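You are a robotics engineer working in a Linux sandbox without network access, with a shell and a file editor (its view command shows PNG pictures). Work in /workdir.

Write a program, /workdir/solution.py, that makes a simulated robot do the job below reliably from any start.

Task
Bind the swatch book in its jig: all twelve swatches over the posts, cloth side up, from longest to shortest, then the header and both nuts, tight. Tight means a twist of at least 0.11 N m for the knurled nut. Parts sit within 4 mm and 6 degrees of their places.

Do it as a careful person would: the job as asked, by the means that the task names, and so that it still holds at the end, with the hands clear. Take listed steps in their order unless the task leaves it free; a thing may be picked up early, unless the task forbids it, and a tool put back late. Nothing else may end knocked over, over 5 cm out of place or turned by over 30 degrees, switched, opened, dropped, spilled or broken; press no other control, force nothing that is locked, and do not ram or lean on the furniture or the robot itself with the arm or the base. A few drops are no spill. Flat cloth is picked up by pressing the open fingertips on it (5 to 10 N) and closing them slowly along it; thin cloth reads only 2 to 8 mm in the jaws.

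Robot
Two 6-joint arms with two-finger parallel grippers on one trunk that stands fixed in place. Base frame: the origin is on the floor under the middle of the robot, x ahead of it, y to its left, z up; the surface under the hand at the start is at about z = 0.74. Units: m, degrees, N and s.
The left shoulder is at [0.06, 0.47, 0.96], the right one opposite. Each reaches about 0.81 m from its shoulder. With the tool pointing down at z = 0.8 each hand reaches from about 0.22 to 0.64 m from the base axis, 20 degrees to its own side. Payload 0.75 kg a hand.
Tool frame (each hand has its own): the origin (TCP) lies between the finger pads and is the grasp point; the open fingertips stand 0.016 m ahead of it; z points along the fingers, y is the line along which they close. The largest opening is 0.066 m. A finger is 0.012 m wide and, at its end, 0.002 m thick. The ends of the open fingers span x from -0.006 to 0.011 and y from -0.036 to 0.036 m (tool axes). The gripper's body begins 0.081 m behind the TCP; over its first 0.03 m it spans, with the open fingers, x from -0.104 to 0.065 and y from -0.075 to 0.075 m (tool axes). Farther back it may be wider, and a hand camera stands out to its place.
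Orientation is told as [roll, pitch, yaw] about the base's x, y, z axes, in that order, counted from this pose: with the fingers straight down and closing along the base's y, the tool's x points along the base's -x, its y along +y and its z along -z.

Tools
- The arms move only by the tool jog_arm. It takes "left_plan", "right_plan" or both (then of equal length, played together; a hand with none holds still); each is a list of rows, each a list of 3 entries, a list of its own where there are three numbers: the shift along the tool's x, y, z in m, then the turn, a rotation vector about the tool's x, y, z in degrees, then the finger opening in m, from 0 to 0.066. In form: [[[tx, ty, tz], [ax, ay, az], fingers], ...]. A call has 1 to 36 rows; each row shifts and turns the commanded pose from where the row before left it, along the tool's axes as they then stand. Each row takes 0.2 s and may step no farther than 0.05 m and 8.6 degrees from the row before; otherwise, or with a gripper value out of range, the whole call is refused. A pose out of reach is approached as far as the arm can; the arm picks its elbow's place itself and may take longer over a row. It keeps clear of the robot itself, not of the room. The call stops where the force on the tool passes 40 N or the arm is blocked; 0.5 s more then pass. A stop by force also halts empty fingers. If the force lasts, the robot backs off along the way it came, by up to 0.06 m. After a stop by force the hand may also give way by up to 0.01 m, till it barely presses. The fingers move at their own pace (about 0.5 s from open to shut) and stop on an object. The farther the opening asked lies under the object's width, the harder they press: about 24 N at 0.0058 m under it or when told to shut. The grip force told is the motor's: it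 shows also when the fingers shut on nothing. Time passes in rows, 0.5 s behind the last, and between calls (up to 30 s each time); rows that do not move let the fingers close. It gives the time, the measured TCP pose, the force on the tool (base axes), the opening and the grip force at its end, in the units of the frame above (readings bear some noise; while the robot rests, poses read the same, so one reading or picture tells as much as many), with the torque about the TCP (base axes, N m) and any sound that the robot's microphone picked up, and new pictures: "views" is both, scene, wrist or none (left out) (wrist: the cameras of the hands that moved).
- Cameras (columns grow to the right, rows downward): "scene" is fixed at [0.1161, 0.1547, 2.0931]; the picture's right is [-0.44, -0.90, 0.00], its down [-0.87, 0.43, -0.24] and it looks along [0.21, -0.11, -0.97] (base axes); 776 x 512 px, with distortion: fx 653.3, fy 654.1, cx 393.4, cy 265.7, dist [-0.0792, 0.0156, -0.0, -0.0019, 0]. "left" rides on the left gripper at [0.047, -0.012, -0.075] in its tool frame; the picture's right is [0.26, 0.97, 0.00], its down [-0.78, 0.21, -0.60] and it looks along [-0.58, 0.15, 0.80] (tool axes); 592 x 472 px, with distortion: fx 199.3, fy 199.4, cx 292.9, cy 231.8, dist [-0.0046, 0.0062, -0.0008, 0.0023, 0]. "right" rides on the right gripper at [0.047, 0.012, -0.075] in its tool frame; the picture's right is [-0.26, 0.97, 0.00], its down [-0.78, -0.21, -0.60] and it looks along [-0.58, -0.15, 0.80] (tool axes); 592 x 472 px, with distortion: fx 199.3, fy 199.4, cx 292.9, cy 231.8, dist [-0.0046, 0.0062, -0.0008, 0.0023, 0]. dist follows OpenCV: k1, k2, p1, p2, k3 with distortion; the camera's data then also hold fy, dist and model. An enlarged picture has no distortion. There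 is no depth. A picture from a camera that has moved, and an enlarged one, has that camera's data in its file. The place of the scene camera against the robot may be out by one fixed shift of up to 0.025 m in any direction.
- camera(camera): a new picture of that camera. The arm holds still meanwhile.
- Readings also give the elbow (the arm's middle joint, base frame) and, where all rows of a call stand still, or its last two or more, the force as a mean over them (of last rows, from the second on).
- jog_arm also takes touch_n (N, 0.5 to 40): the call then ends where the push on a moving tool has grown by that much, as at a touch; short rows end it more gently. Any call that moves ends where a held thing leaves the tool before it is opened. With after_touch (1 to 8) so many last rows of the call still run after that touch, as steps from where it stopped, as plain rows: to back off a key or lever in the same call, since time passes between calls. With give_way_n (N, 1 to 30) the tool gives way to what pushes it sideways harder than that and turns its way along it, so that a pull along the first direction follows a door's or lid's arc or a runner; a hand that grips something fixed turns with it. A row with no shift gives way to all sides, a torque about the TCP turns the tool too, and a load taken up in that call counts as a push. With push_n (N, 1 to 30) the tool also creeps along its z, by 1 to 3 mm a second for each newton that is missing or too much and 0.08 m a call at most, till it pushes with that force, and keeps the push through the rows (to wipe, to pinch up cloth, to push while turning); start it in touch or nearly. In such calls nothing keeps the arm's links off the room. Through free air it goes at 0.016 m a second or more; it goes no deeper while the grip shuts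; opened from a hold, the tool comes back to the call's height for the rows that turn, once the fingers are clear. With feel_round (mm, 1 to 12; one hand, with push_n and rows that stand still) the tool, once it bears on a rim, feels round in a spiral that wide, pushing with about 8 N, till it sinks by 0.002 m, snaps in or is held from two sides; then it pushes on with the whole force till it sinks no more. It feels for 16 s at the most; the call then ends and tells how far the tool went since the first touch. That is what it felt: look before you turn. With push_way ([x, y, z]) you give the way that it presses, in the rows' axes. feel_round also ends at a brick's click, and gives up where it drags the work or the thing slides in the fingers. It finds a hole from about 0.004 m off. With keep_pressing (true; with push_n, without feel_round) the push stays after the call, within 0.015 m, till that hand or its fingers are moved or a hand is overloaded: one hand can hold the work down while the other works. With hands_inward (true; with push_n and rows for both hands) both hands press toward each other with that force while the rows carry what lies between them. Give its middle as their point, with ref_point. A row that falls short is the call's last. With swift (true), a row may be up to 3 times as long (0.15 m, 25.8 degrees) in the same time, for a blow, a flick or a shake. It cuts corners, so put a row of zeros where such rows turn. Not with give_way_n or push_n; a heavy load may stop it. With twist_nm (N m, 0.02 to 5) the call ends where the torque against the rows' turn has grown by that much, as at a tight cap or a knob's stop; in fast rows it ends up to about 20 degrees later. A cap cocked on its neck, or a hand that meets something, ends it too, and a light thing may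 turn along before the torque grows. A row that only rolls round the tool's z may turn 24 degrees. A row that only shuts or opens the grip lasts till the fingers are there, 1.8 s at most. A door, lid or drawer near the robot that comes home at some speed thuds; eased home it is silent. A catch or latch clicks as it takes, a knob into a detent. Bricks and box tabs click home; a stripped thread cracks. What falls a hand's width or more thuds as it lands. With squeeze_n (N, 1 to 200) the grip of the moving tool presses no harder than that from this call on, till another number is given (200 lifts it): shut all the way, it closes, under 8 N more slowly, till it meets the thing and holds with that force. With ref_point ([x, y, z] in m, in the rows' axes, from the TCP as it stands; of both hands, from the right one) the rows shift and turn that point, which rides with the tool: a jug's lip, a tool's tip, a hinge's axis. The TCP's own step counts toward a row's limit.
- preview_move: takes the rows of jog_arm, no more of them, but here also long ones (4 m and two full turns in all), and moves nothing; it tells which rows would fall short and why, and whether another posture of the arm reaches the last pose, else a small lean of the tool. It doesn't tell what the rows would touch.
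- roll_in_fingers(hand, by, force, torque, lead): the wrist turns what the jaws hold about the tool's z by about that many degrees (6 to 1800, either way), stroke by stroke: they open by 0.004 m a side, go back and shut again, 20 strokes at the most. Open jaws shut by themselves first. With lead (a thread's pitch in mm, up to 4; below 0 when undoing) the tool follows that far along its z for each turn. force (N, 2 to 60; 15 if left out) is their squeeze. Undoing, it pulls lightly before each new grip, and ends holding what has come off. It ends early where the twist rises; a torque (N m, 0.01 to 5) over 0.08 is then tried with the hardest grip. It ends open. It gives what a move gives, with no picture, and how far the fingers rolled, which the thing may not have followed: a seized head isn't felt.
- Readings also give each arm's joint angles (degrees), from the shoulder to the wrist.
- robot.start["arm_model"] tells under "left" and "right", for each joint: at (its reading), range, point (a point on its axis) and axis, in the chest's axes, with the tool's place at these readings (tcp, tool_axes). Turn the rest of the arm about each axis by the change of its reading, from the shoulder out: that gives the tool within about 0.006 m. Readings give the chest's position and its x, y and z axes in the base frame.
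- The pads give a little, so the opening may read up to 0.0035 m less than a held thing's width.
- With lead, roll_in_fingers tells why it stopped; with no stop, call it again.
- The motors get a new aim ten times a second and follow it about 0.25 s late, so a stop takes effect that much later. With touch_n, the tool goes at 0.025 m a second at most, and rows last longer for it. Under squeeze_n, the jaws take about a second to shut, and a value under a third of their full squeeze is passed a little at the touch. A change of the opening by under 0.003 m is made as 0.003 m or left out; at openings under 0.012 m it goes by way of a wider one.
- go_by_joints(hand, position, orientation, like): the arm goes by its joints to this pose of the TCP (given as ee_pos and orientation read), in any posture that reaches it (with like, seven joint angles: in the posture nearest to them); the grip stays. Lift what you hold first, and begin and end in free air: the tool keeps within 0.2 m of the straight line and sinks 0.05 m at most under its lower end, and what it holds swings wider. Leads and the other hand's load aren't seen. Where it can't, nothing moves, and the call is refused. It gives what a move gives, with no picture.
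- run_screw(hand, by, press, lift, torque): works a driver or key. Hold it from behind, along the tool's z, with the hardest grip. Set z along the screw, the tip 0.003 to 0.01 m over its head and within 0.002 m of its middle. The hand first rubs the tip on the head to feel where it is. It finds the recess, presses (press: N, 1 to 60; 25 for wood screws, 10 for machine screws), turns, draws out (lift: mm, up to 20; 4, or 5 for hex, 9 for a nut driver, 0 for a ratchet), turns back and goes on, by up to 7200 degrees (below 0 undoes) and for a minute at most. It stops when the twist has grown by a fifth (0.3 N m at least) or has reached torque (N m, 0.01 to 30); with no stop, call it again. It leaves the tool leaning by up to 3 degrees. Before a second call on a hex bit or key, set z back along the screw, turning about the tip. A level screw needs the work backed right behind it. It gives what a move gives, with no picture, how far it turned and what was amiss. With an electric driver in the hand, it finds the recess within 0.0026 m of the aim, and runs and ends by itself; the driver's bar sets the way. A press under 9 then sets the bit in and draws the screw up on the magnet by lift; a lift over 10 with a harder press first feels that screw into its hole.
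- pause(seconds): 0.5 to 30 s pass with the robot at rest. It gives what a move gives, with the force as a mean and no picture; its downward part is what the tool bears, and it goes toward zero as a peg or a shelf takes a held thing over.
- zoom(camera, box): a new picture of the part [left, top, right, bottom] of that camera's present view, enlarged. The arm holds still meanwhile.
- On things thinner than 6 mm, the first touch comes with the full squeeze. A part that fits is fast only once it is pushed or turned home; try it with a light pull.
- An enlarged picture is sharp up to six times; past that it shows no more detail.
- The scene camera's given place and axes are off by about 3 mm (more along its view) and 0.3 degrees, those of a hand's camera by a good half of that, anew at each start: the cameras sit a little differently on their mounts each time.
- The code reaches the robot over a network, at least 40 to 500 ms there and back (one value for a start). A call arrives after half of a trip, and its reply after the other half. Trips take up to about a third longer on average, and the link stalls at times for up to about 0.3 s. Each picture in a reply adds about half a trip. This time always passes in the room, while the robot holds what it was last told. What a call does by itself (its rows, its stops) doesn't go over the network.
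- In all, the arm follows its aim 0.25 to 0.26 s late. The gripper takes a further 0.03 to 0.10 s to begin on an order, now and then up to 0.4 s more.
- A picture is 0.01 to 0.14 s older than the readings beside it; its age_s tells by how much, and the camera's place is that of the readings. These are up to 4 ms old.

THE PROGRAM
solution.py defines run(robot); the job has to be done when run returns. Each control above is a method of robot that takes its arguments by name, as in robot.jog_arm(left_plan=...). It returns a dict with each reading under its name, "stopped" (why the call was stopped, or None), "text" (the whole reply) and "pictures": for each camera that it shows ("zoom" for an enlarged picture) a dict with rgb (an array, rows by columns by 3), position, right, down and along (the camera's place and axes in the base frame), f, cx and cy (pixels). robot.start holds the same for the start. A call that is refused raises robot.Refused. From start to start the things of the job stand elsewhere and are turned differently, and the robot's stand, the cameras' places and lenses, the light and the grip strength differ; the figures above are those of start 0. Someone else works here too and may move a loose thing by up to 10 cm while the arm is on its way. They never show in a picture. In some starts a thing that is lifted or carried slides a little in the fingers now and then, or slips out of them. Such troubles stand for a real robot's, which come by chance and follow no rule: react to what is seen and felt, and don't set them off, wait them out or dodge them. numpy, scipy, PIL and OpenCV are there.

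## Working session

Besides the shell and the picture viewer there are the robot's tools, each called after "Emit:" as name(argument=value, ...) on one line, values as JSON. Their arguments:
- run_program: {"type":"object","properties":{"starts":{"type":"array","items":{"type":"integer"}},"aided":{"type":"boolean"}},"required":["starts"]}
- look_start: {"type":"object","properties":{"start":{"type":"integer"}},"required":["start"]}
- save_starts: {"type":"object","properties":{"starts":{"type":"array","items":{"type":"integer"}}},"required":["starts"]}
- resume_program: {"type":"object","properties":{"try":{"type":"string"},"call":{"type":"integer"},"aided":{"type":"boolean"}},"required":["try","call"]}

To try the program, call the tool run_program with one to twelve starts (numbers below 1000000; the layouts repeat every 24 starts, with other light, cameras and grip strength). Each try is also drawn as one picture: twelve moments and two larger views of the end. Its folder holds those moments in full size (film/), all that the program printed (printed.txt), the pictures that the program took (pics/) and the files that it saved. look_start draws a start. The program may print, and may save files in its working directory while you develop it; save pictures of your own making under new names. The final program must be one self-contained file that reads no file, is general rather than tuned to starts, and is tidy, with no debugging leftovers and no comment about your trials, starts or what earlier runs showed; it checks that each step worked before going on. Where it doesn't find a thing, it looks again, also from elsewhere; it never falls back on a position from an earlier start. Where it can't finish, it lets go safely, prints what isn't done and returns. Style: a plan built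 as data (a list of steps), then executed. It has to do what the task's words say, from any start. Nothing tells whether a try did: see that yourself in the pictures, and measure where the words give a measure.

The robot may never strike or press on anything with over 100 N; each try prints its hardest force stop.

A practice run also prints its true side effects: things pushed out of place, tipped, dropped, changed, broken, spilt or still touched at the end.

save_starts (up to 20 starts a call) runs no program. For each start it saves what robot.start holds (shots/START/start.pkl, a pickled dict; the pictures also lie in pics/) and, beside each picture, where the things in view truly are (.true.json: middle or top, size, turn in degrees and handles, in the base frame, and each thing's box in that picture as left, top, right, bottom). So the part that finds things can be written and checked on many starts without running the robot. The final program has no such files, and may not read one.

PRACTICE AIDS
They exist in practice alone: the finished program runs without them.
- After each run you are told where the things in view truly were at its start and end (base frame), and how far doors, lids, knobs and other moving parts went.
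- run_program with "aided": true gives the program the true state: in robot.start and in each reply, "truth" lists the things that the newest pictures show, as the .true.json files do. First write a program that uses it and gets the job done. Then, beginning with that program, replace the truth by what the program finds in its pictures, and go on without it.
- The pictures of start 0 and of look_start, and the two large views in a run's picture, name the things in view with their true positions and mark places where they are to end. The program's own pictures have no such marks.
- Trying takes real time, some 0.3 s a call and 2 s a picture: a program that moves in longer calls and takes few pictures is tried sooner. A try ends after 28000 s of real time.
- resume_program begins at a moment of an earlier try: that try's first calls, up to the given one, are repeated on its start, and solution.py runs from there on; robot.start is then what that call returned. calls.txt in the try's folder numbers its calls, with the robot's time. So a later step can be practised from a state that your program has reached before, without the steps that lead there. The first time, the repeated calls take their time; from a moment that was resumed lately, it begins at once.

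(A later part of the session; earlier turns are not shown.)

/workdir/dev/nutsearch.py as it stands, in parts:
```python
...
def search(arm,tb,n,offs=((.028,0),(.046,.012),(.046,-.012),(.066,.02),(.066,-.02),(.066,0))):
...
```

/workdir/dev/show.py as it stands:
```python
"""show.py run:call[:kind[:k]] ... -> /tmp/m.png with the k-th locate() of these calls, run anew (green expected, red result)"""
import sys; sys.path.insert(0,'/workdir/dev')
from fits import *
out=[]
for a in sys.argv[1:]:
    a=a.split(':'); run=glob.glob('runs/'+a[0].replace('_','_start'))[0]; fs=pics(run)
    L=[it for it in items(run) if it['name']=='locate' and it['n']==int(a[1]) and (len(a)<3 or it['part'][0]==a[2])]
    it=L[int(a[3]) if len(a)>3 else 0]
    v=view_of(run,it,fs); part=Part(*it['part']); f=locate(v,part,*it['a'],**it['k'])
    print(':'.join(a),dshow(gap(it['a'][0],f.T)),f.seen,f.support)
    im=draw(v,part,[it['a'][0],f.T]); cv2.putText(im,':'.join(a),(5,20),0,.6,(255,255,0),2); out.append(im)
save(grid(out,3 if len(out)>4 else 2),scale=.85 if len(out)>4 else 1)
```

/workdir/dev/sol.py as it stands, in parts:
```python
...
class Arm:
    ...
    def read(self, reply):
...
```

View /tmp/m.png

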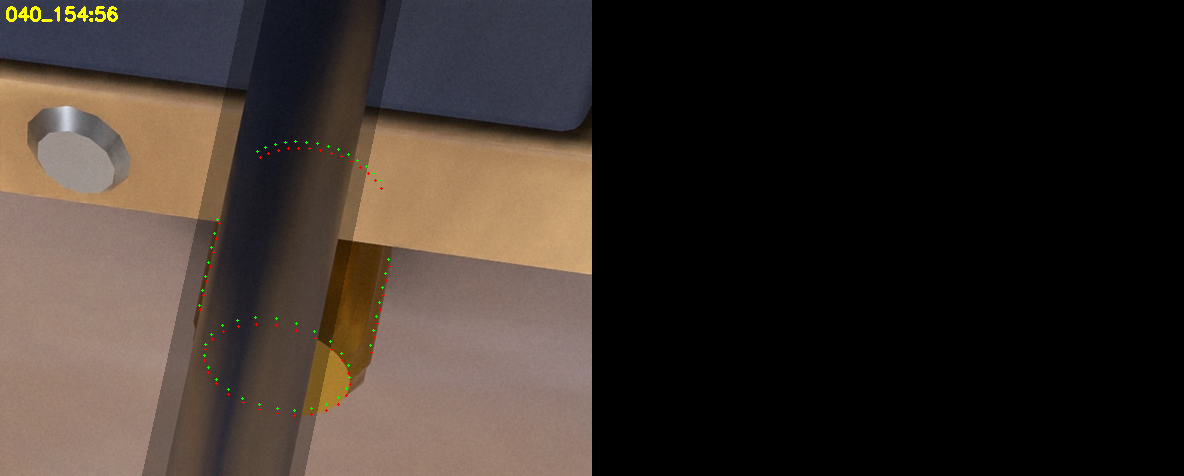

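```bash
cd /workdir; cat src/e_survey.py
```

```text
# ---------------------------------------------------------------- the table, seen from above

XS, YS = np.arange(0.12, 0.9, CELL), np.arange(-0.48, 0.64, CELL)
CARD_SLOPE, TRUNK_FRONT = 2.0, 0.165
LYING_FLAT, LYING_ANYHOW, SEEN_CLOSE = doubt_of(1e-4, 0.003), doubt_of(1e-4, 0.1), doubt_of(0.01, 0.15)


def overhead_view(robot):
    """One sharp picture of the work area, as the scene camera would take it looking straight down."""
    whole, plane = View(robot.camera(camera="scene")["pictures"]["scene"]), shift(z=RIBS)
    base, seen, _ = whole.patch(plane, XS, YS)
    total = np.float32(seen[..., None]) * 1e-3
    img = base * total
    for x in (0.32, 0.62):
        for y in (-0.27, 0.07, 0.41):
            corners = [(x + i * 0.19, y + j * 0.21, TABLE) for i in (-1, 1) for j in (-1, 1)]
            tile, shown, _ = enlarged(robot, "scene", whole, np.array(corners)).patch(plane, XS, YS)
            both = np.float32(shown & seen)[..., None]
            exposure = (cv2.blur(base * both, (61, 61)) + 0.1) / (cv2.blur(tile * both, (61, 61)) + 0.1)
            share = cv2.distanceTransform(np.uint8(shown), cv2.DIST_L1, 3)[..., None]
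            img, total = img + tile * exposure * share, total + share
    x, y, z = whole.T[:3, 3]
    return View(dict(rgb=img / (total + 1e-9), f=(z - RIBS) / CELL, cx=(y - YS[0]) / CELL, cy=(x - XS[0]) / CELL,
                     position=(x, y, z), right=(0, 1, 0), down=(1, 0, 0), along=-UP))


def like_table(ratio, slack=1.0):
    red, green, blue = np.moveaxis(np.log(ratio + 0.01), -1, 0)
    return (abs(red - green) < 0.09 * slack) & (abs(blue - green) < 0.13 * slack) & (green > -0.6) & (green < 0.35)


def table_colour(view):
    colours, seen, _ = view.patch(shift(z=TABLE), span(0.52, 0.25)[::4], span(0.07, 0.42)[::4])
    colours = colours[seen]
    colour = np.median(colours, axis=0)
    for slack in (2, 1):
        colour = np.median(colours[like_table(colours / colour, slack)], axis=0)
    return colour


def tint_of(colour, table):
    return np.zeros(3) if colour is None else np.log(colour / table + 0.2)


def find_card(view, table):
    """The outline of the leaning instruction card and the two ends of its foot; None if there is none."""
    values, _, points = view.patch(shift(z=TABLE), XS, YS)
    pale = cv2.morphologyEx(np.uint8((values / table)[..., 2] > 1.55), cv2.MORPH_CLOSE, np.ones((4, 4)))
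    labels, _ = ndimage.label(pale)
    areas = np.bincount(labels.ravel())[1:] * CELL ** 2
    if areas.max(initial=0) < 0.012:
        return None
    hull = cv2.convexHull(np.float32(points[labels == 1 + np.argmax(areas)][:, :2]))
    hull = cv2.approxPolyDP(hull, 0.004, True)[:, 0].astype(float)
    ends = max(zip(hull, np.roll(hull, 1, axis=0)), key=lambda e: abs(e[0][1] - e[1][1]) - 2 * (e[0][0] + e[1][0]))
    return np.c_[hull, np.full(len(hull), TABLE)], sorted(ends, key=lambda p: p[1])


def find_posts(view, table):
    """The pose of the posts' tips, from the back of the book in its jig."""
    values, seen, points = view.patch(shift(z=BACK_TOP), XS, YS)
    match, T = rectangles(navy(values / table) * seen, points, BACK_LENGTH, BACK_WIDTH, np.arange(-15, 16, 3) * DEG)[0]
    if match < 0.6:
        return None
    like = likeness(view.colour(T, span(0, 0.05), span(0, 0.02)))
    fit = fit_pose(view, lambda pose: [(box_outline(BACK_LENGTH / 2, -BACK_LENGTH / 2, BACK_WIDTH / 2), like, 0.0003)],
                   T, [0.01, 0.01, 1e-4, 1e-4, 1e-4, 0.05], 0.003)
    return fit.T @ shift(POSTS_AHEAD, 0, POST_TOP - BACK_TOP)


def jig_bodies(grow=0.0):
    """Base plate, rim and posts, in the frame of the posts' tips."""
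    boxes = [np.array([(i * (x + grow) - POSTS_AHEAD, j * (y + grow), z - POST_TOP) for i in (-1, 1) for j in (-1, 1) for z in (TABLE, top)])
             for x, y, top in ((0.112, 0.054, 0.748), (0.107, 0.049, RIBS))]
    return boxes + [post_corners(y, grow) for y in (-HOLE_Y, HOLE_Y)]


def post_corners(y, grow=0.0):
    return np.vstack([arc((0, y, z), POST_RADIUS + grow, 8)[:, :3] for z in (grow, BACK_TOP - POST_TOP)])


def seen_at_height(T, eye, z):
    """A pose, moved along the line of sight to this height."""
    ray = T[:3, 3] - eye
    return shift(*ray * (z - T[2, 3]) / ray[2]) @ T


def to_fit_colour(view, table, part):
    """Level poses in which a flat part would best cover what there is of its colour."""
    values, seen, points = view.patch(shift(z=RIBS + 0.015), XS, YS)
    ratio = cv2.GaussianBlur(values, (0, 0), 1) / table
    if part.kind == "header":
        own, white = navy(ratio), None
    elif part.tint is None:
        return []
    else:
        off = np.log(ratio + 0.2) - part.tint
        own = np.exp(-(np.linalg.norm(off - 0.6 * off.mean(-1, keepdims=True), axis=-1) / 0.22) ** 2)
        white = np.clip((ratio[..., 2] - 1.5) / 0.2, 0, 1) * seen
    found = rectangles(own * seen, points, part.length, WIDTH, np.arange(0, 360, 9) * DEG, white)
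    return [T @ shift(*-part.middle()) for match, T in found[:4] if match > 0.35]


def come_to_rest(part, T, eye, ground, tips):
    """The pose of a flat part that lies on the points of the ground and the tips which it hides from the eye at this pose."""
    middle, hidden = levelled(T) @ shift(*part.middle()), []
    for points, margin in ((ground, -0.003), (tips, 0.01)):
        x, y, _ = apply(inv(middle), eye + (points - eye) * (middle[2, 3] - eye[2]) / (points[:, 2:] - eye[2])).T
        hidden.append(np.c_[x, y, points[:, 2]][(abs(x) < part.length / 2 + margin) & (abs(y) < WIDTH / 2 + margin)])
    x, y, z = np.vstack(hidden + [(0, 0, TABLE)]).T
    ahead, aside, height = linprog((0, 0, 1), -np.c_[x, y, np.ones_like(x)], -z, bounds=[(-0.7, 0.7)] * 2 + [(0, None)]).x
    origin, front, left = (seen_at_height(middle @ shift(x, y), eye, height + part.thick + ahead * x + aside * y)[:3, 3]
                           for x, y in ((0, 0), (0.02, 0), (0, 0.02)))
    along, up = unit(front - origin), unit(np.cross(front - origin, left - origin))
    return frame(np.c_[along, np.cross(up, along), up], origin) @ shift(*-part.middle())


def lies_at(part, T, place):
    return np.linalg.norm(apply(T, part.middle()) - apply(place, part.middle())) < 0.006


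class Table:
    """What lies where, and how high things stand."""

    def __init__(self, robot):
        self.robot = robot
        self.swatches = [Part("swatch", "swatch %d" % (i + 1), length, SWATCH_THICK) for i, length in enumerate(SWATCH_LENGTHS)]
        self.header = Part("header", "the header", HEADER_LENGTH, HEADER_THICK)
        self.nuts = [Part("nut", "the %s nut" % name, 2 * NUT_RADIUS, NUT_HEIGHT, post) for name, post in (("left", HOLE_Y), ("right", -HOLE_Y))]
        self.parts = self.swatches + [self.header] + self.nuts
        self.posts = self.card = self.overhead = self.top = self.fixed = None
        self.bare = np.zeros((len(XS), len(YS)), bool)
        self.slots = []           # the middles of the places where swatches lay on ribs
        self.lift = None          # what has to be added to the told height of the scene camera

    def swatch_of(self, length, tint=None):
        """The swatch that a length and a colour fit best; the colours are learnt as the swatches are first seen."""
        def mismatch(part):
            by_colour = 1 if tint is None or part.tint is None else np.linalg.norm(tint - part.tint) / 0.12
            return by_colour + np.log1p(((part.length - length) / 0.004) ** 2)
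        return min(self.swatches, key=mismatch)

    def from_above(self):
        """The view from above, with the colour of the table; the arms have to be out of the way."""
        view = overhead_view(self.robot)
        if self.lift is None:
            lengths = [length for _, length in find_swatches(view, RIBS + SWATCH_THICK, XS, YS, LYING_FLAT)]
            if len(lengths) < 4:
                raise Trouble("the swatches are not to be seen")
            true = sum(self.swatch_of(length).length for length in lengths)
            self.lift = (true / sum(lengths) - 1) * (view.T[2, 3] - RIBS)
        view.T[2, 3] += self.lift
        return view, table_colour(view)

    def survey(self):
        """Finds the loose parts anew."""
        view, colour = self.overhead = self.from_above()
        self.card = find_card(view, colour)
        if self.card:
            view.cover(self.card[0])
        if self.posts is None:
            self.posts = find_posts(view, colour)
        if self.posts is None:
            raise Trouble("the jig is not to be seen")
        before = {part: part.T for part in self.parts if not part.placed}
        for part in before:
            part.T = None
        for doubt in (LYING_FLAT, LYING_ANYHOW):
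            self.spot(view, colour, XS, YS, doubt)
        if self.fixed is not None:
            self.compare(view, colour, before)
        self.map_heights()

    def compare(self, view, colour, before):
        """Works out on what the parts that have moved have come to lie. A flat part that does not show may be covered."""
        eye, moved = view.T[:3, 3], {}
        for part in before:
            seen, part.T = part.T, before[part] if part.T is None and part.kind != "nut" else None
            for T in (T for other, T in before.items() if T is not None and other.length == part.length):
                if seen is not None and lies_at(part, seen_at_height(seen, eye, T[2, 3]), T):
                    part.T = seen_at_height(seen, eye, T[2, 3]) if tilt(T) < 2.5 * DEG else T
            if part.T is None:
                moved[part] = seen
        for part, seen in moved.items():
            if part.kind != "nut":
                part.T = self.place_of(view, part, to_fit_colour(view, colour, part) if seen is None else [seen])
            elif seen is not None:
                part.T = seen_at_height(seen, eye, np.percentile(self.heights(part)[cells(apply(seen, part.footprint()))], 70) + part.thick)
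            note("  moved", part.name, seen is not None, part.T is not None and show(part.T))

    def place_of(self, view, part, outlines):
        """The pose of a flat part that shows at one of these outlines, on the ground or leaning on the posts; None if none fits."""
        ground = np.stack(list(np.meshgrid(XS, YS, indexing="ij")) + [self.heights(part)], -1)[::3, ::3].reshape(-1, 3)
        tips = apply(self.posts, [(0, -HOLE_Y, 0), (0, HOLE_Y, 0)])
        fits = [locate(view, part, come_to_rest(part, T, view.T[:3, 3], ground, tips[:count]), doubt_of(1e-4, 0.03), 0.012)
                for T in outlines for count in (0, 2)]
        note("  place", part.name, ["%.2f/%.0f" % (merit(fit), tilt(fit.T) / DEG) for fit in fits])
        best = max(fits, key=merit, default=None)
        return None if best is None or merit(best) < 0.55 else best.T if tilt(best.T) > 2.5 * DEG else levelled(best.T)

    def spot(self, view, colour, xs, ys, doubt):
        """Enters those parts in a picture whose places are not known; small ones may lie on larger ones, too."""
        missing = any(part.T is None for part in self.swatches)
        for T, length in find_swatches(view, RIBS + SWATCH_THICK, xs, ys, doubt) if missing else []:
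            tint = tint_of(cloth_colour(view, T), colour)
            part = self.swatch_of(length, tint)
            if part.T is None:
                part.T, part.tint = T, tint if part.tint is None else part.tint
        hidden = view.covered
        for on_top in (False, True):
            view.covered = hidden.copy()
            for part in self.parts:
                if part.T is not None and not (on_top and part.kind == "swatch"):
                    view.cover(part.corners(0.002), part.T)
            for body in jig_bodies(0.002)[2 * on_top:]:
                view.cover(body, self.posts)
            if self.header.T is None:
                self.header.T = find_header(view, self.header, colour, TABLE + HEADER_THICK, xs, ys, doubt)
            lost = [nut for nut in self.nuts if nut.T is None]
            if lost:
                found = find_nuts(view, colour, TABLE + NUT_HEIGHT, xs, ys, doubt, len(lost))
                for nut, T in zip(lost, sorted(found, key=lambda T: -T[1, 3])):
                    nut.T = T
        view.covered = hidden

    def out_of_order(self):
        """The swatches whose cloth does not show, and end, at its place in the stack."""
        (view, colour), wrong = self.from_above(), False

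        def tints(x, y):
            return np.array([tint_of(view.colour(self.seat(part), span(HEAD - part.length + x, 0.002), span(y, 0.006)), colour)
                             for part in self.swatches])
        for y in (-0.015, 0.015):
            inside, beyond = tints(0.005, y), tints(-0.005, y)
            places, owners = linear_sum_assignment(((inside[:, None] - [part.tint for part in self.swatches]) ** 2).sum(2))
            wrong |= (places != owners) | (np.linalg.norm(inside - beyond, axis=1) < 0.1)
        return [part for part, amiss in zip(self.swatches, wrong) if amiss]

    def map_heights(self):
        """Works out how high the fixed things stand; what has once been seen as bare table stays so."""
        view, colour = self.overhead
        view.covered[:] = 0
        pictured = view.patch(shift(z=TABLE), XS, YS)[1]
        for part in self.parts:
            if part.T is not None and part.T[2, 3] - part.thick < TABLE + 0.005:
                view.cover(part.corners(0.003), part.T)
        for body in jig_bodies(0.003):
            view.cover(body, self.posts)
        values, seen, _ = view.patch(shift(z=TABLE), XS, YS)
        plain = like_table(cv2.GaussianBlur(values, (0, 0), 0.8) / colour)
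        labels, _ = ndimage.label(cv2.medianBlur(np.uint8(plain | (pictured & ~seen)), 5) | self.bare)
        bare = self.bare = labels == 1 + np.argmax(np.bincount(labels.ravel())[1:])
        outline = cv2.convexHull(cv2.findNonZero(cv2.medianBlur(np.uint8(bare & plain & seen), 5)))
        self.top = cv2.erode(cv2.fillConvexPoly(np.zeros(bare.shape, np.uint8), outline, 1), np.ones((7, 7)))
        self.fixed = np.float32(np.where(bare | (self.top == 0), TABLE, RIBS))
        self.fixed[XS < TRUNK_FRONT] = TABLE + 0.04
        for body in jig_bodies()[:2]:
            raise_to(self.fixed, apply(self.posts, body))
        if self.card:
            right, left = self.card[1]
            along = unit(left - right)
            x, y = np.meshgrid(XS - right[0], YS - right[1], indexing="ij")
            sideways, behind = x * along[0] + y * along[1], x * along[1] - y * along[0]
            beside = (sideways < -0.01) | (sideways > np.linalg.norm(left - right) + 0.01)
            self.fixed = np.maximum(self.fixed, np.float32(np.where(beside | (behind < 0), TABLE, RIBS + CARD_SLOPE * behind)))

    def resting(self, part):
        """The part's pose, raised if it was measured lower than the ground under it allows."""
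        ground = np.percentile(self.fixed[cells(apply(part.T, part.footprint()))], 40)
        return shift(z=max(ground + part.thick / 2 - apply(part.T, part.middle() - UP * part.thick / 2)[2], 0)) @ part.T

    def beneath(self, part, hold):
        """For each other flat part that the fingers would come down on, how far it lies below this one."""
        half = width_in(part, hold) / 2
        tips = [(x, side * y, 0) for x in (-0.008, 0, 0.008) for y in (half - 0.002, half + 0.005) for side in (-1, 1)]
        tips, gaps = apply(part.T @ level(hold[0, 3], 0, -part.thick, heading(hold)), tips), {}
        for other in self.parts:
            if other is not part and other.T is not None and "nut" not in (part.kind, other.kind):
                x, y, z = (apply(inv(other.T), tips) - other.middle()).T
                over = (abs(x) < other.length / 2) & (abs(y) < WIDTH / 2) & (z > -0.0035)
                if over.any():
                    gaps[other] = max(z[over].min(), 0)
        return gaps

    def on_others(self, part):
        return bool(self.beneath(part, shift(*part.middle())))

    def under(self, part):
        """The flat parts that go over the posts before this one."""
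        return [other for other in self.parts[:self.parts.index(part)] if other.kind != "nut"]

    def seat(self, part):
        """The pose in which a part is to end."""
        z = BACK_TOP + sum(other.thick for other in self.under(part)) + part.thick
        return self.posts @ shift(0, part.post, z - POST_TOP)

    def cover_book(self, view):
        """Marks the posts and what is on them as hiding the things behind."""
        for body in jig_bodies(0.001)[2:]:
            view.cover(body, self.posts)
        for part in self.parts:
            if part.placed:
                view.cover(part.corners(0.001), part.T)

    def over_posts(self, part):
        return np.linalg.norm(gap(self.seat(part), part.T)[:2]) < 0.025

    def caught(self, part):
        """Whether a flat part hangs on the posts."""
        off = gap(self.seat(part), part.T)
        return part.kind != "nut" and np.hypot(*off[:2]) < 0.005 and abs(off[5]) < 6 * DEG and part.T[2, 3] - part.thick < POST_TOP - 0.002

    def heights(self, part, in_its_turn=False, without=None):
        """The heights of all but this part: now, or when the parts before it will be in their seats."""
        heights = self.fixed.copy()
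        for index, other in enumerate(self.parts):
            T = self.seat(other) if in_its_turn and index < self.parts.index(part) else other.T
            if T is not None and other not in (part, without):
                raise_to(heights, apply(T, other.corners()))
        return heights


def cells(points):
    return (np.clip(((points[..., 0] - XS[0]) / CELL).round().astype(int), 0, len(XS) - 1),
            np.clip(((points[..., 1] - YS[0]) / CELL).round().astype(int), 0, len(YS) - 1))


def raise_to(heights, corners):
    """Enters a convex body in a height map."""
    inside = cv2.fillConvexPoly(np.zeros(heights.shape, np.uint8), cv2.convexHull(np.int32(cells(corners)[::-1]).T.copy()), 1) > 0
    heights[inside] = np.maximum(heights[inside], corners[:, 2].max())
```

```bash
cd /workdir; python3 - <<'E'
import glob,re
for f in sorted(glob.glob('runs/0[3-9]*/notes.txt')):
    L=open(f).read().split('\n')
    for i,l in enumerate(L):
        if re.search(r't\d+   end ',l):
            j=i-2; ms=[]
            while '    fit' in L[j]:
                ms.append(L[j]); j-=1
            ms=ms[::-1]
            m=[float(re.search(r'nut (\d\.\d\d)',x).group(1)) for x in ms]
            if not m: continue
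            k=max(range(len(m)),key=lambda k:m[k])
            print(f[5:-10],l.split()[0],len(m),k,m[k],'first5 max',max(m[:5]),ms[k][-26:])
E
```

```text
037_start117 2 7 6 0.96 first5 max 0.49  -0. ] [1. 1.] [1.   0.93]
037_start117 4 1 0 1.0 first5 max 1.0 -0.8 -0. ] [1. 1.] [1. 1.]
037_start117 6 1 0 0.98 first5 max 0.98 5 0. ] [1. 1.] [0.96 1.  ]
037_start117 19 1 0 0.96 first5 max 0.96  -0. ] [1. 1.] [1.   0.93]
037_start117 21 1 0 0.92 first5 max 0.92   0. ] [1. 1.] [0.83 1.  ]
037_start117 23 1 0 0.96 first5 max 0.96  -0. ] [1. 1.] [0.92 1.  ]
037_start117 39 8 7 1.0 first5 max 0.36   0. ] [0.96 0.  ] [1. 0.]
037_start117 45 2 1 1.0 first5 max 1.0   0. ] [0.83 0.  ] [1. 0.]
038_start141 56 17 6 0.76 first5 max 0.68  ] [0.5  0.39] [1.   0.45]
040_start154 56 17 8 0.77 first5 max 0.68  ] [0.62 0.32] [0.93 0.44]
```

```bash
cd /workdir; cat runs/040_start177/printed.txt | tail; grep -n "==\|!!!!" runs/040_start177/notes.txt | cut -c1-200 | tail -32
```

```text
Trouble with the step 'put swatch 7 over the posts': swatch 7 is not where it was
Trouble with the step 'put swatch 7 over the posts': no hand can bring swatch 7 to the posts
Trouble with the step 'put swatch 7 over the posts': no hand can bring swatch 7 to the posts
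Trouble with the step 'put swatch 7 over the posts': no hand can bring swatch 7 to the posts
Trouble with the step 'put swatch 7 over the posts': no hand can bring swatch 7 to the posts
Not done: put swatch 7 over the posts; put swatch 8 over the posts; put swatch 9 over the posts; put swatch 10 over the posts; put swatch 11 over the posts; put swatch 12 over the posts; put the header over the posts; screw the left nut down; tighten the left nut; screw the right nut down; tighten the right nut; retighten the left nut; retighten the right nut; check the book
calls 379 time 590.7
14:27 t41 ==== STEP locate the right hand 0
25:46 t76 ==== STEP look the table over 0
26:54 t81 ==== STEP clear the ground round the jig 0
27:54 t81 == LEG the right nut left cost 7.1 lean 51 [644.8  78.5 756. ] yaw 0.0 tilt [ 0. -0.] STOP [ 368. -140.  756.] yaw -90.0 tilt [0. 0.]
41:70 t120 ==== STEP put swatch 1 over the posts 0
42:70 t120 == LEG swatch 1 right cost 0.9 lean 10 [550.4 -50.7 759. ] yaw 11.3 tilt [-0. -0.] STOP [ 352. -114.  745.] yaw -90.0 tilt [0. 0.]
56:87 t152 == LEG swatch 1 left cost 0.6 lean 15 [ 351.8 -112.9  744.8] yaw -90.0 tilt [ 0. -0.] 
111:116 t191 ==== STEP put swatch 2 over the posts 0
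112:116 t191 == LEG swatch 2 left cost 0.9 lean 15 [496.9 405.5 759. ] yaw 4.4 tilt [0. 0.] 
155:145 t222 ==== STEP put swatch 3 over the posts 0
156:145 t222 == LEG swatch 3 right cost 0.9 lean 0 [ 557.9 -138.8  759. ] yaw 11.0 tilt [-0.1  0. ] STOP [ 352. -104.  745.] yaw -90.0 tilt [0. 0.]
170:162 t250 == LEG swatch 3 left cost 0.8 lean 15 [ 352.4 -104.2  745.1] yaw -90.0 tilt [0. 0.] 
213:192 t288 ==== STEP put swatch 4 over the posts 0
214:192 t288 == LEG swatch 4 left cost 0.9 lean 15 [493.9 316.9 759. ] yaw 4.6 tilt [-0. -0.] 
258:222 t324 ==== STEP put swatch 5 over the posts 0
259:222 t324 == LEG swatch 5 right cost 1.1 lean 0 [ 565.3 -226.7  759. ] yaw 11.2 tilt [-0. -0.] STOP [352. -94. 745.] yaw -90.0 tilt [0. 0.]
273:239 t354 == LEG swatch 5 left cost 1.0 lean 20 [352.3 -93.3 745.2] yaw -90.0 tilt [ 0. -0.] 
317:268 t394 ==== STEP put swatch 6 over the posts 0
318:268 t394 == LEG swatch 6 left cost 1.0 lean 20 [491.  228.6 759. ] yaw 4.8 tilt [-0. -0.] 
353:293 t420 ==== STEP put swatch 7 over the posts 0
354:293 t420 == LEG swatch 7 right cost 4.4 lean 35 [ 709.8 -108.5  759. ] yaw 11.3 tilt [0. 0.] STOP [352.  64. 745.] yaw 90.0 tilt [0. 0.]
368:310 t450 == LEG swatch 7 left cost 2.2 lean 10 [351.9  65.7 745.4] yaw 90.1 tilt [0. 0.] 
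447:321 t478 !!!! Trouble('swatch 7 is not where it was')
450:331 t488 ==== STEP put swatch 7 over the posts 1
452:333 t501 !!!! Trouble('no hand can bring swatch 7 to the posts')
453:343 t521 ==== STEP put swatch 7 over the posts 2
455:345 t531 !!!! Trouble('no hand can bring swatch 7 to the posts')
456:355 t545 ==== STEP put swatch 7 over the posts 3
458:357 t554 !!!! Trouble('no hand can bring swatch 7 to the posts')
459:367 t568 ==== STEP put swatch 7 over the posts 4
461:369 t577 !!!! Trouble('no hand can bring swatch 7 to the posts')
462:379 t591 ==== STEP take the hands clear 0
```

```bash
cd /workdir; sed -n 354,462p runs/040_start177/notes.txt | cut -c1-170 | awk 'NR<40 || NR>90'; python3 dev/show.py 040_177:312 040_177:314 040_177:317 040_177:321
```

```text
293 t420 == LEG swatch 7 right cost 4.4 lean 35 [ 709.8 -108.5  759. ] yaw 11.3 tilt [0. 0.] STOP [352.  64. 745.] yaw 90.0 tilt [0. 0.]
296 t433     fit swatch 7 1.00 [ 0.7  0.4 -0.3] [-0.  -0.5 -0. ] [1.   1.   0.69 0.   1.  ] [1. 1. 1. 0. 1.]
296 t433   refit swatch 7 [ 0.7  0.4 -0.3] [-0.  -0.5 -0. ]
298 t435     fit swatch 7 1.00 [-0.1 -0.   0.1] [ 0.  -0.4  0. ] [1.   1.   0.72 0.   1.  ] [1. 1. 1. 0. 1.]
298 t435   refit swatch 7 [-0.1 -0.   0.1] [ 0.  -0.4  0. ]
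299 t436   down 2.5 [0.5 1.1 1.9] {}
300 t437   grip 57.0 32.4 [0.5 2.1 2. ]
302 t439     fit swatch 7 1.00 [ 1.1 -1.1  0.2] [ 0.1 -0.9 -1. ] [1.   1.   0.53 0.   1.  ] [1. 1. 1. 0. 1.]
302 t439   inspect [ 1.1 -1.1  0.2] [ 0.1 -0.9 -1. ] at [ 709.7 -108.9  783.8] yaw 10.2 tilt [-0.3  0.2] depth 2.0
304 t444     fit swatch 7 0.99 [-0.1  0.  -0.1] [0. 0. 0.] [1.   1.   0.52 0.   1.  ] [1.   0.97 1.   0.   1.  ]
304 t444   inspect [-0.1  0.  -0.1] [0. 0. 0.] at [355.5  70.2 769. ] yaw 90.1 tilt [-0.8 -0.6] depth 1.9
305 t445    settle 0 [1.2 2.7 1.9] 0.0
310 t450     fit swatch 7 1.00 [1.7 0.1 0.4] [-0.1 -0.5  0.1] [1.   1.   0.69 0.   1.  ] [1. 1. 1. 0. 1.]
310 t450   refit swatch 7 [1.7 0.1 0.4] [-0.1 -0.5  0.1]
310 t450 == LEG swatch 7 left cost 2.2 lean 10 [351.9  65.7 745.4] yaw 90.1 tilt [0. 0.] 
313 t463     fit swatch 7 1.00 [-1.7 -0.5 -1.3] [ 0.1 -0.3  0.1] [1.   1.   0.57 0.   1.  ] [1. 1. 1. 0. 1.]
313 t463   refit swatch 7 [-1.7 -0.5 -1.3] [ 0.1 -0.3  0.1]
315 t465     fit swatch 7 0.11 [  8.6 -11.5   4.5] [ 0.1 -0.1 -0.4] [1.   1.   0.57 0.   1.  ] [0.   0.29 0.24 0.   0.  ]
315 t465     fit swatch 7 0.12 [  7.7 -11.5   5.5] [ 1.5  1.3 -0.9] [1.   1.   0.57 0.   1.  ] [0.   0.29 0.27 0.   0.  ]
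315 t465     fit swatch 7 0.06 [-10.   -7.6  -3.3] [-3.7 -1.2  2.6] [1.   1.   0.26 0.   1.  ] [0.08 0.   0.   0.   0.11]
315 t465     fit swatch 7 0.06 [-16.4   6.1  -3.3] [-1.2 -0.6  0.4] [1.   1.   0.45 0.   1.  ] [0.08 0.   0.   0.   0.11]
315 t465     fit swatch 7 0.07 [-9.8 -4.9 -3.3] [ 0.4 -1.2  2.1] [1.   1.   0.21 0.   1.  ] [0.08 0.03 0.08 0.   0.11]
315 t465     fit swatch 7 0.04 [13.6  2.8  6. ] [-5.6 -1.9  0.9] [1.   1.   0.97 0.26 1.  ] [0.   0.14 0.02 0.   0.  ]
315 t465     fit swatch 7 0.20 [-2.   3.2 -0.3] [-0.6  0.3 -0.2] [1.   1.   0.53 0.   1.  ] [0.   0.   0.03 0.   0.68]
315 t465     fit swatch 7 0.17 [-0.7  0.2 -0.1] [-0.3 -0.   0.3] [1.  1.  0.5 0.  1. ] [0.   0.   0.03 0.   0.58]
315 t465     fit swatch 7 0.20 [-3.   4.  -0.6] [-1.   1.  -0.9] [1.   1.   0.62 0.   1.  ] [0.   0.   0.   0.   0.68]
315 t465     fit swatch 7 0.17 [ 2.3 -8.5  1. ] [-9.  -0.8  3.3] [1.   1.   0.47 0.   1.  ] [0.   0.49 0.26 0.   0.  ]
315 t465     fit swatch 7 0.07 [-0.1 -0.1  0.7] [-10.7  -0.1  -0.1] [1.   1.   0.52 0.   1.  ] [0.   0.23 0.03 0.   0.  ]
315 t465     fit swatch 7 0.04 [  3.8 -10.6   1.6] [-6.4 -0.8  2.7] [1.   1.   0.59 0.   1.  ] [0.   0.14 0.   0.   0.  ]
315 t465     fit swatch 7 0.02 [ 7.9 -9.5  4.2] [ 0.4 -1.1  0. ] [1.  1.  0.6 0.  1. ] [0.   0.09 0.   0.   0.  ]
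315 t465     fit swatch 7 0.10 [  7.2 -10.4   4.2] [-1.9 -1.2  0.3] [1.   1.   0.45 0.   1.  ] [0.   0.29 0.15 0.   0.  ]
315 t465     fit swatch 7 0.02 [10.2 -1.2  3.8] [ 1.  -2.  -1.4] [1.   1.   0.79 0.   1.  ] [0.   0.09 0.   0.   0.  ]
315 t465     fit swatch 7 0.22 [ 11.1 -10.6   4.7] [-1.4 -2.9 -0.2] [1.   1.   0.62 0.   1.  ] [0.   0.57 0.36 0.   0.  ]
315 t465     fit swatch 7 0.18 [ 8.7 -6.9  3.8] [-3.8 -2.2 -0.3] [1.   1.   0.55 0.   1.  ] [0.   0.46 0.34 0.   0.  ]
315 t465     fit swatch 7 0.15 [-8.4 -5.  -2.8] [ 8.8 -2.5 -4.9] [1.  1.  0.6 0.  1. ] [0.   0.   0.03 0.   0.53]
315 t465   refit swatch 7 False
317 t470     fit swatch 7 0.02 [11.3 -9.6  4.9] [ 0.1 -0.1  0.1] [1.   1.   0.66 0.   1.  ] [0.   0.09 0.   0.   0.  ]
317 t470     fit swatch 7 0.04 [ 11.1 -10.1   4.2] [ 2.3 -2.   0.7] [1.   1.   0.62 0.   1.  ] [0.   0.11 0.03 0.   0.  ]
317 t470     fit swatch 7 0.02 [10.1 -0.   3.5] [ 1.3 -2.  -0.6] [1.   0.94 0.6  0.   1.  ] [0.   0.06 0.   0.   0.  ]
321 t478     fit swatch 7 0.00 [ 0.  -0.5 -0.1] [-0.1 -0.1  0.2] [1.   1.   0.55 0.   1.  ] [0.   0.   0.03 0.   0.  ]
321 t478     fit swatch 7 0.19 [-9.3 -0.  -0.9] [ 2.3 -0.5 -4. ] [1.   1.   0.48 0.   1.  ] [0.   0.   0.   0.   0.63]
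321 t478   refit swatch 7 False
321 t478 !!!! Trouble('swatch 7 is not where it was')
331 t488   place swatch 7 ['1.00/2', '1.00/2']
331 t488   moved swatch 7 True [330.3  30.6 745. ] yaw 90.7 tilt [0. 0.]
331 t488 ==== STEP put swatch 7 over the posts 1
333 t501   stack swatch 6 [ 1.5 -0.7 -0.6] [-0.  -0.3 -0.4] [1.   1.   0.55 0.   1.  ] [0.75 0.94 1.   0.   1.  ]
333 t501 !!!! Trouble('no hand can bring swatch 7 to the posts')
343 t521 ==== STEP put swatch 7 over the posts 2
345 t531   stack swatch 6 [ 1.9 -0.6 -1.1] [ 0.1 -0.4 -0.1] [1.   1.   0.55 0.   1.  ] [0.75 0.89 1.   0.   1.  ]
345 t531 !!!! Trouble('no hand can bring swatch 7 to the posts')
355 t545 ==== STEP put swatch 7 over the posts 3
357 t554   stack swatch 6 [ 2.  -0.7 -0.9] [ 0.2 -0.4 -0.1] [1.   1.   0.55 0.   1.  ] [0.75 0.91 1.   0.   1.  ]
357 t554 !!!! Trouble('no hand can bring swatch 7 to the posts')
367 t568 ==== STEP put swatch 7 over the posts 4
369 t577   stack swatch 6 [ 1.8 -0.6 -0.8] [-0.  -0.3 -0.3] [1.   1.   0.55 0.   1.  ] [0.75 0.91 1.   0.   1.  ]
369 t577 !!!! Trouble('no hand can bring swatch 7 to the posts')
379 t591 ==== STEP take the hands clear 0Traceback (most recent call last):
  File "/workdir/dev/show.py", line 8, in <module>
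    it=L[int(a[3]) if len(a)>3 else 0]
       ~^^^^^^^^^^^^^^^^^^^^^^^^^^^^^^
IndexError: list index out of range
```

```bash
cd /workdir; cat src/c_arm.py
```

```text
# ---------------------------------------------------------------- an arm

JOINTS = [0, 1, 3, 4, 5, 6]
FINGERTIPS = shift(0.0025, 0, 0.016)          # in the frame of the robot's TCP
TIP_HALF = 0.0049
STRAIGHT, STRETCH = 0.606, 0.594              # from shoulder to wrist: the most there is, and the most in use
LEAST_BEND = 11 * DEG                         # of the wrist, which cannot be moved through straight
CALIBRATION_DOUBT = np.r_[np.array([0.7, 1, 1, 3, 3, 3]) * DEG,      # joint offsets
                          [0.02, 0.02, 0.01], [0.4 * DEG] * 3,       # base
                          [0.001, 0.001, 0.002], [0.2 * DEG] * 3,    # hand
                          [1.5 * DEG] * 5]                           # sag for each metre of lever
MOUNT_DOUBT = [0.002] * 3 + [0.25 * DEG] * 3
# A joint sticks till its command is this far ahead, going the negative or the positive way.
LEAD = np.array([[-0.12, -0.3, -0.9, -0.25, -0.35, -0.2], [0.12, -0.3, 0.0, 0.2, 0.25, 0.1]]) * DEG
LEAD_DOUBT = np.array([0.08, 0.35, 0.25, 0.12, 0.15, 0.1]) * DEG
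LIFT_LEAD = 3.6 * DEG                         # more for the shoulder going up, for each metre of lever
JITTER = np.array([0.0008] * 3 + [0.12 * DEG] * 3)                   # with which a command is carried out


def finger_edges(opening):
    edges = []
    for side in (-1, 1):
        near, far = np.array([TIP_HALF, side * opening / 2, 0]), np.array([-TIP_HALF, side * opening / 2, 0])
        inner, outer = np.array([-0.38, side * 0.11, -1]), np.array([0.19, side * 0.47, -1])
        back = near + (0, side * 0.00247, 0)
        edges += [line(near + 0.15 * (far - near), near + 0.85 * (far - near), (0, -side, 0), 10),
                  line(far + 0.002 * inner, far + 0.02 * inner, (0, -side, 0), 12),
                  line(back + 0.002 * outer, back + 0.02 * outer, (1, 0, 0), 12)]
    return np.vstack(edges)


def finger_corners(opening, side):
    y = opening / 2
    corners = [(TIP_HALF, y, 0), (-TIP_HALF, y, 0), (TIP_HALF, y + 0.0025, 0),
               (-0.028, y + 0.0066, -0.06), (0.0163, y + 0.031, -0.06), (0.027, y + 0.0066, -0.06)]
    return np.array(corners) * (1, side, 1)


def ahead_of_trunk(T):
    """How much nearer to the robot's trunk a hand at the height of the table could come."""
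    forward, reversed_by = T[..., 0, 2], np.maximum(T[..., 0, 0], 0)
    return T[..., 0, 3] - 0.241 - 0.018 * T[..., 0, 1] ** 2 - forward * (0.095 + 0.2 * (forward > 0) * reversed_by)


class Arm:
    """One arm: where its fingertips truly are, and how to get them somewhere in spite of friction."""

    def __init__(self, robot, name):
        self.robot, self.name = robot, name
        self.side = 1 if name == "left" else -1
        model, chest = robot.start["arm_model"][name], np.array(robot.start["chest position"])
        self.zero = np.array(model["at"])[JOINTS] * DEG
        self.limits = np.array(model["range"])[JOINTS] * DEG
        self.points = np.array(model["point"])[JOINTS] + chest
        self.axes = unit(np.array(model["axis"])[JOINTS])
        self.home = frame(Rotation.from_matrix(np.array(model["tool_axes"]).T).as_matrix(), model["tcp"] + chest)
        self.wrist = apply(inv(self.home @ FINGERTIPS), self.points[4])
        self.errors = np.zeros(len(CALIBRATION_DOUBT))
        self.lens = View(robot.start["pictures"][name])
        self.told_mount = inv(self.home @ FINGERTIPS) @ self.lens.T
        self.mount = self.told_mount
        self.opening = OPEN
        self.held = self.load = None          # the part in the fingers, and its pose in the hand's frame
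        self.taken_at = self.taken_from = None          # the hand's pose and the part's, as it took that part
        self.read(robot.start)
        self.command, self.in_step = self.tcp, False          # after a stop, the command is only roughly known
        self.way = np.zeros(6)
        self.lead, self.lead_doubt = LEAD.ravel().copy(), np.diag(np.tile(LEAD_DOUBT, 2) ** 2)

    # ---- kinematics

    def chain(self, q):
        """The TCP as the motors would tell it, and its Jacobian."""
        R, p, axes, points = np.eye(3), np.zeros(3), [], []
        for axis, point, angle in zip(self.axes, self.points, q - self.zero):
            axes.append(R @ axis)
            points.append(R @ point + p)
            R = R @ turn(axis * angle)
            p = points[-1] - R @ point
        T = frame(R, p) @ self.home
        return T, np.c_[np.cross(axes, T[:3, 3] - points), axes].T

    def hand(self, q, errors=None):
        """The true pose of the fingertips at these joint readings."""
        e = self.errors if errors is None else errors
        lever = self.chain(q)[1][2]
        sag = [0, e[18] * lever[1] + e[19] * lever[2], e[20] * lever[2], e[21] * lever[3], e[22] * lever[4], 0]
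        base = nudge(shift(*self.points[1]), e[6:12]) @ shift(*-self.points[1])
        return nudge(base @ self.chain(q + e[:6] + sag)[0] @ FINGERTIPS, e[12:18])

    def joints_for_tcp(self, T, q):
        for _ in range(30):
            here, J = self.chain(q)
            miss = np.r_[T[:3, 3] - here[:3, 3], turn_of(T @ inv(here))]
            if abs(miss).max() < 2e-6:
                return q
            step = np.linalg.solve(J.T @ J + 1e-7 * np.eye(6), J.T @ miss)
            q = q + step * min(1.0, 0.3 / abs(step).max())
        raise Trouble("a pose is out of reach")

    def joints_for(self, T, q):
        for _ in range(3):
            q = self.joints_for_tcp(T @ inv(self.hand(q)) @ self.chain(q)[0], q)
        return q

    def outstretch(self, T):
        """The line from the shoulder to the wrist for a pose of the hand."""
        return T[..., :3, :3] @ self.wrist + T[..., :3, 3] - self.points[1] - self.errors[6:9]

    def slopes(self, T):
        """How steeply the upper arm rises, and how far the wrist is bent, for a pose of the hand."""
        span = self.outstretch(T)
        length = np.linalg.norm(span, axis=-1)
        rise, fold = np.arcsin(span[..., 2] / length), np.arccos(np.minimum(length / STRAIGHT, 1))
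        forearm = unit(span * (1, 1, 0)) * np.cos(rise - fold)[..., None] + UP * np.sin(rise - fold)[..., None]
        bend = np.arccos(np.clip((forearm * T[..., :3, 2]).sum(-1), -1, 1))
        return rise + fold, np.where(T[..., 2, 2] < forearm[..., 2] + 0.3 * bend, bend, 0)

    @property
    def lowest_slope(self):
        return self.slopes(self.hand(np.array([35 * DEG, self.limits[1, 1], 40 * DEG, 0, 25 * DEG, 0])))[0]

    def azimuth(self, T):
        """The direction from the shoulder to a place."""
        return np.arctan2(T[..., 1, 3] - self.points[1, 1], T[..., 0, 3] - self.points[1, 0])

    def allowed(self, q):
        margin = np.array([3, 0, 22, 3, 3, 4]) * DEG
        return bool(np.all((q > self.limits[:, 0] + margin) & (q < self.limits[:, 1] - margin)) and q[4] > 4 * DEG)

    def posture(self, T):
        """Joint readings that put the hand there, elbow up; None if there are none."""
        span = self.outstretch(T)
        if np.linalg.norm(span) > STRETCH or np.hypot(*span[:2]) < 0.15:
            return None
        azimuth = np.arctan2(span[1], span[0])
        q = np.array([-self.side * azimuth, 20 * DEG, 90 * DEG, 0, 60 * DEG, -self.side * wrap(azimuth - heading(T))])
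        try:
            q = self.joints_for(T, q)
        except Trouble:
            return None
        q[5] = wrap(q[5])
        told = self.chain(q)[0] @ FINGERTIPS
        return q if self.allowed(q) and (told[2, 3] > TABLE + 0.1 or ahead_of_trunk(told) > 0.004) else None

    def pulled_in(self, T, spare=0.002, bend=LEAST_BEND):
        """The pose, drawn toward the shoulder as far as the reach demands, and turned down to keep the wrist bent."""
        for _ in range(8):
            span = self.outstretch(T)
            excess = np.hypot(*span[:2]) - np.sqrt((STRETCH - spare) ** 2 - span[2] ** 2)
            T = shift(*(-max(excess, 0) * unit(span[:2]))) @ T
            lack = bend - self.slopes(T)[1]
            if lack < 0.2 * DEG:
                break
            T = frame(turn(0.7 * lack * unit(np.cross(UP, span))) @ T[:3, :3], T[:3, 3])
        return T

    # ---- readings

    def read(self, reply):
        self.reply = reply
        R = Rotation.from_euler("xyz", reply[self.name + "_orientation"], degrees=True).as_matrix() @ DOWN
        self.tcp = frame(R, reply[self.name + "_ee_pos"])
        self.width = reply[self.name + "_gripper_width"]
        q = np.array(reply[self.name + "_joint angles"])[JOINTS] * DEG
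        here, J = self.chain(q)
        weigh = np.diag([1e4] * 3 + [1e3] * 3) ** 2
        miss = np.r_[self.tcp[:3, 3] - here[:3, 3], turn_of(self.tcp @ inv(here))]
        self.q = q + np.linalg.solve(J.T @ weigh @ J + 1e6 * np.eye(6), J.T @ weigh @ miss)

    @property
    def pose(self):
        return self.hand(self.q) @ inv(self.chain(self.q)[0]) @ self.tcp

    def look(self, points=None, T=np.eye(4)):
        """A picture from the hand's camera; enlarged around the points, if any are given."""
        if points is None:
            view = View(self.robot.camera(camera=self.name)["pictures"][self.name])
        else:
            self.lens.T = self.pose @ self.mount
            view = enlarged(self.robot, self.name, self.lens, apply(T, points))
        told = view.T @ inv(self.told_mount) @ inv(FINGERTIPS)
        view.hand = self.hand(self.q) @ inv(self.chain(self.q)[0]) @ told
        view.T = view.hand @ self.mount
        for side in (-1, 1):
            view.cover(finger_corners(self.width, side), view.hand, margin=2 + view.focal[0] / 200)
        return view

    # ---- motion

    def swing_to(self, q):
        """A free move by the joints, which also makes the commanded pose known."""
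        goal = self.chain(q + self.lead_at(q, np.zeros(6))[0])[0]
        angles = Rotation.from_matrix(goal[:3, :3] @ DOWN).as_euler("xyz", degrees=True)
        self.read(self.robot.go_by_joints(hand=self.name, position=goal[:3, 3].tolist(), orientation=angles.tolist(),
                                          like=np.insert(q / DEG, 2, 0).tolist()))
        self.command, self.in_step, self.way = goal, True, np.zeros(6)

    def leg(self, A, B, q, step):
        """Joint readings, a row apart, that take the hand from A to B with the wrist on a straight line."""
        start, end = apply(A, self.wrist), apply(B, self.wrist)
        yaw = wrap(heading(B) - heading(A))
        bend = min(self.slopes(A)[1], self.slopes(B)[1], 22 * DEG) - 2 * DEG
        for spin in (yaw, yaw - np.sign(yaw) * 2 * np.pi):
            rest = turn_of(inv(A) @ level(0, 0, 0, -spin) @ B)
            count = int(np.ceil(max(np.linalg.norm(B[:3, 3] - A[:3, 3]) / step, np.linalg.norm(end - start) / step,
                                    np.hypot(spin, np.linalg.norm(rest)) / min(8 * DEG, step * 6), 1)))
            path = [q]
            for t in np.arange(1, count + 1) / count:
                R = turn((0, 0, t * spin)) @ A[:3, :3] @ turn(t * rest)
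                T = frame(R, start + t * (end - start) - R @ self.wrist)
                path.append(self.joints_for(T if self.slopes(T)[1] > bend else self.pulled_in(T, bend=bend), path[-1]))
            if self.allowed(path[-1]) and max(abs(p[5]) for p in path) < self.limits[5, 1]:
                return path[1:]
        raise Trouble("the joints do not allow a move")

    def move(self, *poses, step=0.03, free=True, **options):
        """Takes the hand through the poses; free says that nothing should hold it back."""
        path, last = [], self.pose
        for T in poses:
            path += self.leg(last, T, path[-1] if path else self.q, step)
            last = T
        self.follow(path, free, **options)

    def lead_at(self, q, way):
        """How far the command has to be ahead of the joints, and how that rests on what was learnt."""
        share = np.c_[np.diag(1 - way), np.diag(1 + way)] / 2
        lead = share @ self.lead
        lead[1] += share[1, 1] * LIFT_LEAD * self.chain(q)[1][2, 1]
        return lead, share

    def follow(self, path, free=True, **options):
        """Plays joint readings as rows, each led by the lag that friction and sag will cause."""
        stuck_at, before, way, aims = self.q, self.q, np.zeros(6), []
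        for q in path:
            moving = abs(q - stuck_at) > 0.04 * DEG
            way, stuck_at = np.where(moving, np.sign(q - stuck_at), way), np.where(moving, q, stuck_at)
            aims.append(np.minimum(q + self.lead_at(q, way)[0], self.limits[:, 1] - 0.2 * DEG))
        self.play([self.chain(q)[0] for q in aims], **options)
        self.way = np.where(way == 0, self.way, way)
        if free and self.in_step:
            self.learn(aims[-1] - self.q, way, self.q - before, len(path) > 1)

    def learn(self, lag, way, travel, surely_moved):
        """Updates the leads from the joints that slid, or that should have and did not."""
        drift = np.tile(LEAD_DOUBT, 2) * (0.12 + 0.6 * abs(travel[1:5]).max())
        self.lead_doubt += np.diag(drift ** 2)
        expected, share = self.lead_at(self.q, way)
        surprise = lag - expected
        telling = (way != 0) & (surely_moved | (way * travel > 0.05 * DEG) | (way * surprise > 0))
        spread = inv(self.chain(self.q)[1]) * JITTER
        noise = (spread @ spread.T + np.diag(LEAD_DOUBT / 4) ** 2)[np.ix_(telling, telling)]
        share = share[telling]
        gain = self.lead_doubt @ share.T @ inv(share @ self.lead_doubt @ share.T + noise)
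        self.lead += gain @ surprise[telling]
        self.lead_doubt -= gain @ share @ self.lead_doubt

    def play(self, commands, **options):
        rows, aims = [], [self.command]
        for T in commands:
            d = gap(aims[-1], T)
            count = int(max(np.linalg.norm(d[:3]) / 0.048, np.linalg.norm(d[3:]) / (8.4 * DEG))) + 1
            for k in range(count):
                d = gap(aims[-1], T) / (count - k)
                rows.append([d[:3].tolist(), (d[3:] / DEG).tolist(), self.opening])
                aims.append(nudge(aims[-1], d))
        for first in range(0, len(rows), 36):
            self.read(self.robot.jog_arm(**{self.name + "_plan": rows[first:first + 36]}, **options))
            self.command = aims[min(first + 36, len(rows))]
            if self.reply["stopped"] or "out of reach" in self.reply["text"]:
                self.command, self.in_step = self.chain(self.q + self.lead_at(self.q, np.zeros(6))[0])[0], False
                raise Stopped(self.reply["stopped"] or "a pose is out of reach")

    def grip(self, opening):
        self.opening = opening
        self.play([self.command])

    def creep(self, T, point=(0, 0, 0), free=True, stir=0.0):
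        """A short move that brings a point riding with the hand to where it is at this pose, and stirs it there.

        The hand rather leans a little than turn back a stiff joint, which would land less exactly.
        """
        weigh = 1 / np.array([0.0002, 0.0002, 0.0005, 1.0 * DEG, 1.0 * DEG, 0.2 * DEG])
        ease = np.array([5, 1, 1, 5, 5, 5]) * DEG
        for _ in range(3):
            q = self.q
            for _ in range(2):
                here, (tcp, J) = self.hand(q) @ inv(self.hand(self.q)) @ self.pose, self.chain(q + self.errors[:6])
                J[:3] += np.cross(J[3:].T, apply(inv(here @ inv(FINGERTIPS)), apply(here, point)) @ tcp[:3, :3].T).T
                miss = np.r_[apply(T, point) - apply(here, point), turn_of(T @ inv(here))]
                q = q + np.linalg.lstsq(np.r_[weigh[:, None] * J, np.diag(1 / ease)], np.r_[weigh * miss, (self.q - q) / ease], rcond=None)[0]
            slight = ((q - self.q) * self.way < 0) & (abs(q - self.q) < np.array([0, 0.2, 0.5, 0, 0, 0]) * DEG)
            ease = np.where(slight, 1e-6, ease)
        count = int(np.linalg.norm(apply(T, point) - apply(self.pose, point)) / 0.005) + 1
        path = [self.q + (q - self.q) * (k + 1) / count for k in range(count)]
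        if stir:
            sway = np.linalg.pinv(J[:2] * (1, 0, 0, 0, 1, 0))
            path += [q + sway @ (np.cos(k * 0.8), np.sin(k * 0.8)) * stir * np.sin(np.pi * k / 24) for k in range(1, 25)]
        self.follow(path, free)

    def miss(self, T, point=(0, 0, 0)):
        return apply(self.pose, point) - apply(T, point)

    def settle(self, T, point=(0, 0, 0), across=0.001, height=0.002, tries=5):
        """Creeps till the point is at its place; tells whether it got there."""
        for attempt in range(tries + 1):
            miss = self.miss(T, point)
            askew = abs(turn_of(self.pose @ inv(T))[2]) * HOLE_Y
            note("   settle", attempt, mm(miss), mm(askew))
            if np.hypot(*miss[:2]) + askew < across and abs(miss[2]) < height:
                return True
            if attempt < tries:
                self.creep(T, point)
        return False


def enlarged(robot, camera, whole, points):
    """An enlarged picture of the part of a camera's view that holds the points."""
    uv = whole.project(points)
    size = np.array([whole.width, whole.height], float)
    low, high = np.clip(uv.min(0), 0, size), np.clip(uv.max(0), 0, size)
    half = size / 2 * np.clip(((high - low) / size).max(), 1 / 6, 0.98)
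    middle = np.clip((low + high) / 2, half, size - half)
    box = [int(v) for v in np.r_[middle - half, middle + half]]
    return View(robot.zoom(camera=camera, box=box)["pictures"]["zoom"])
```

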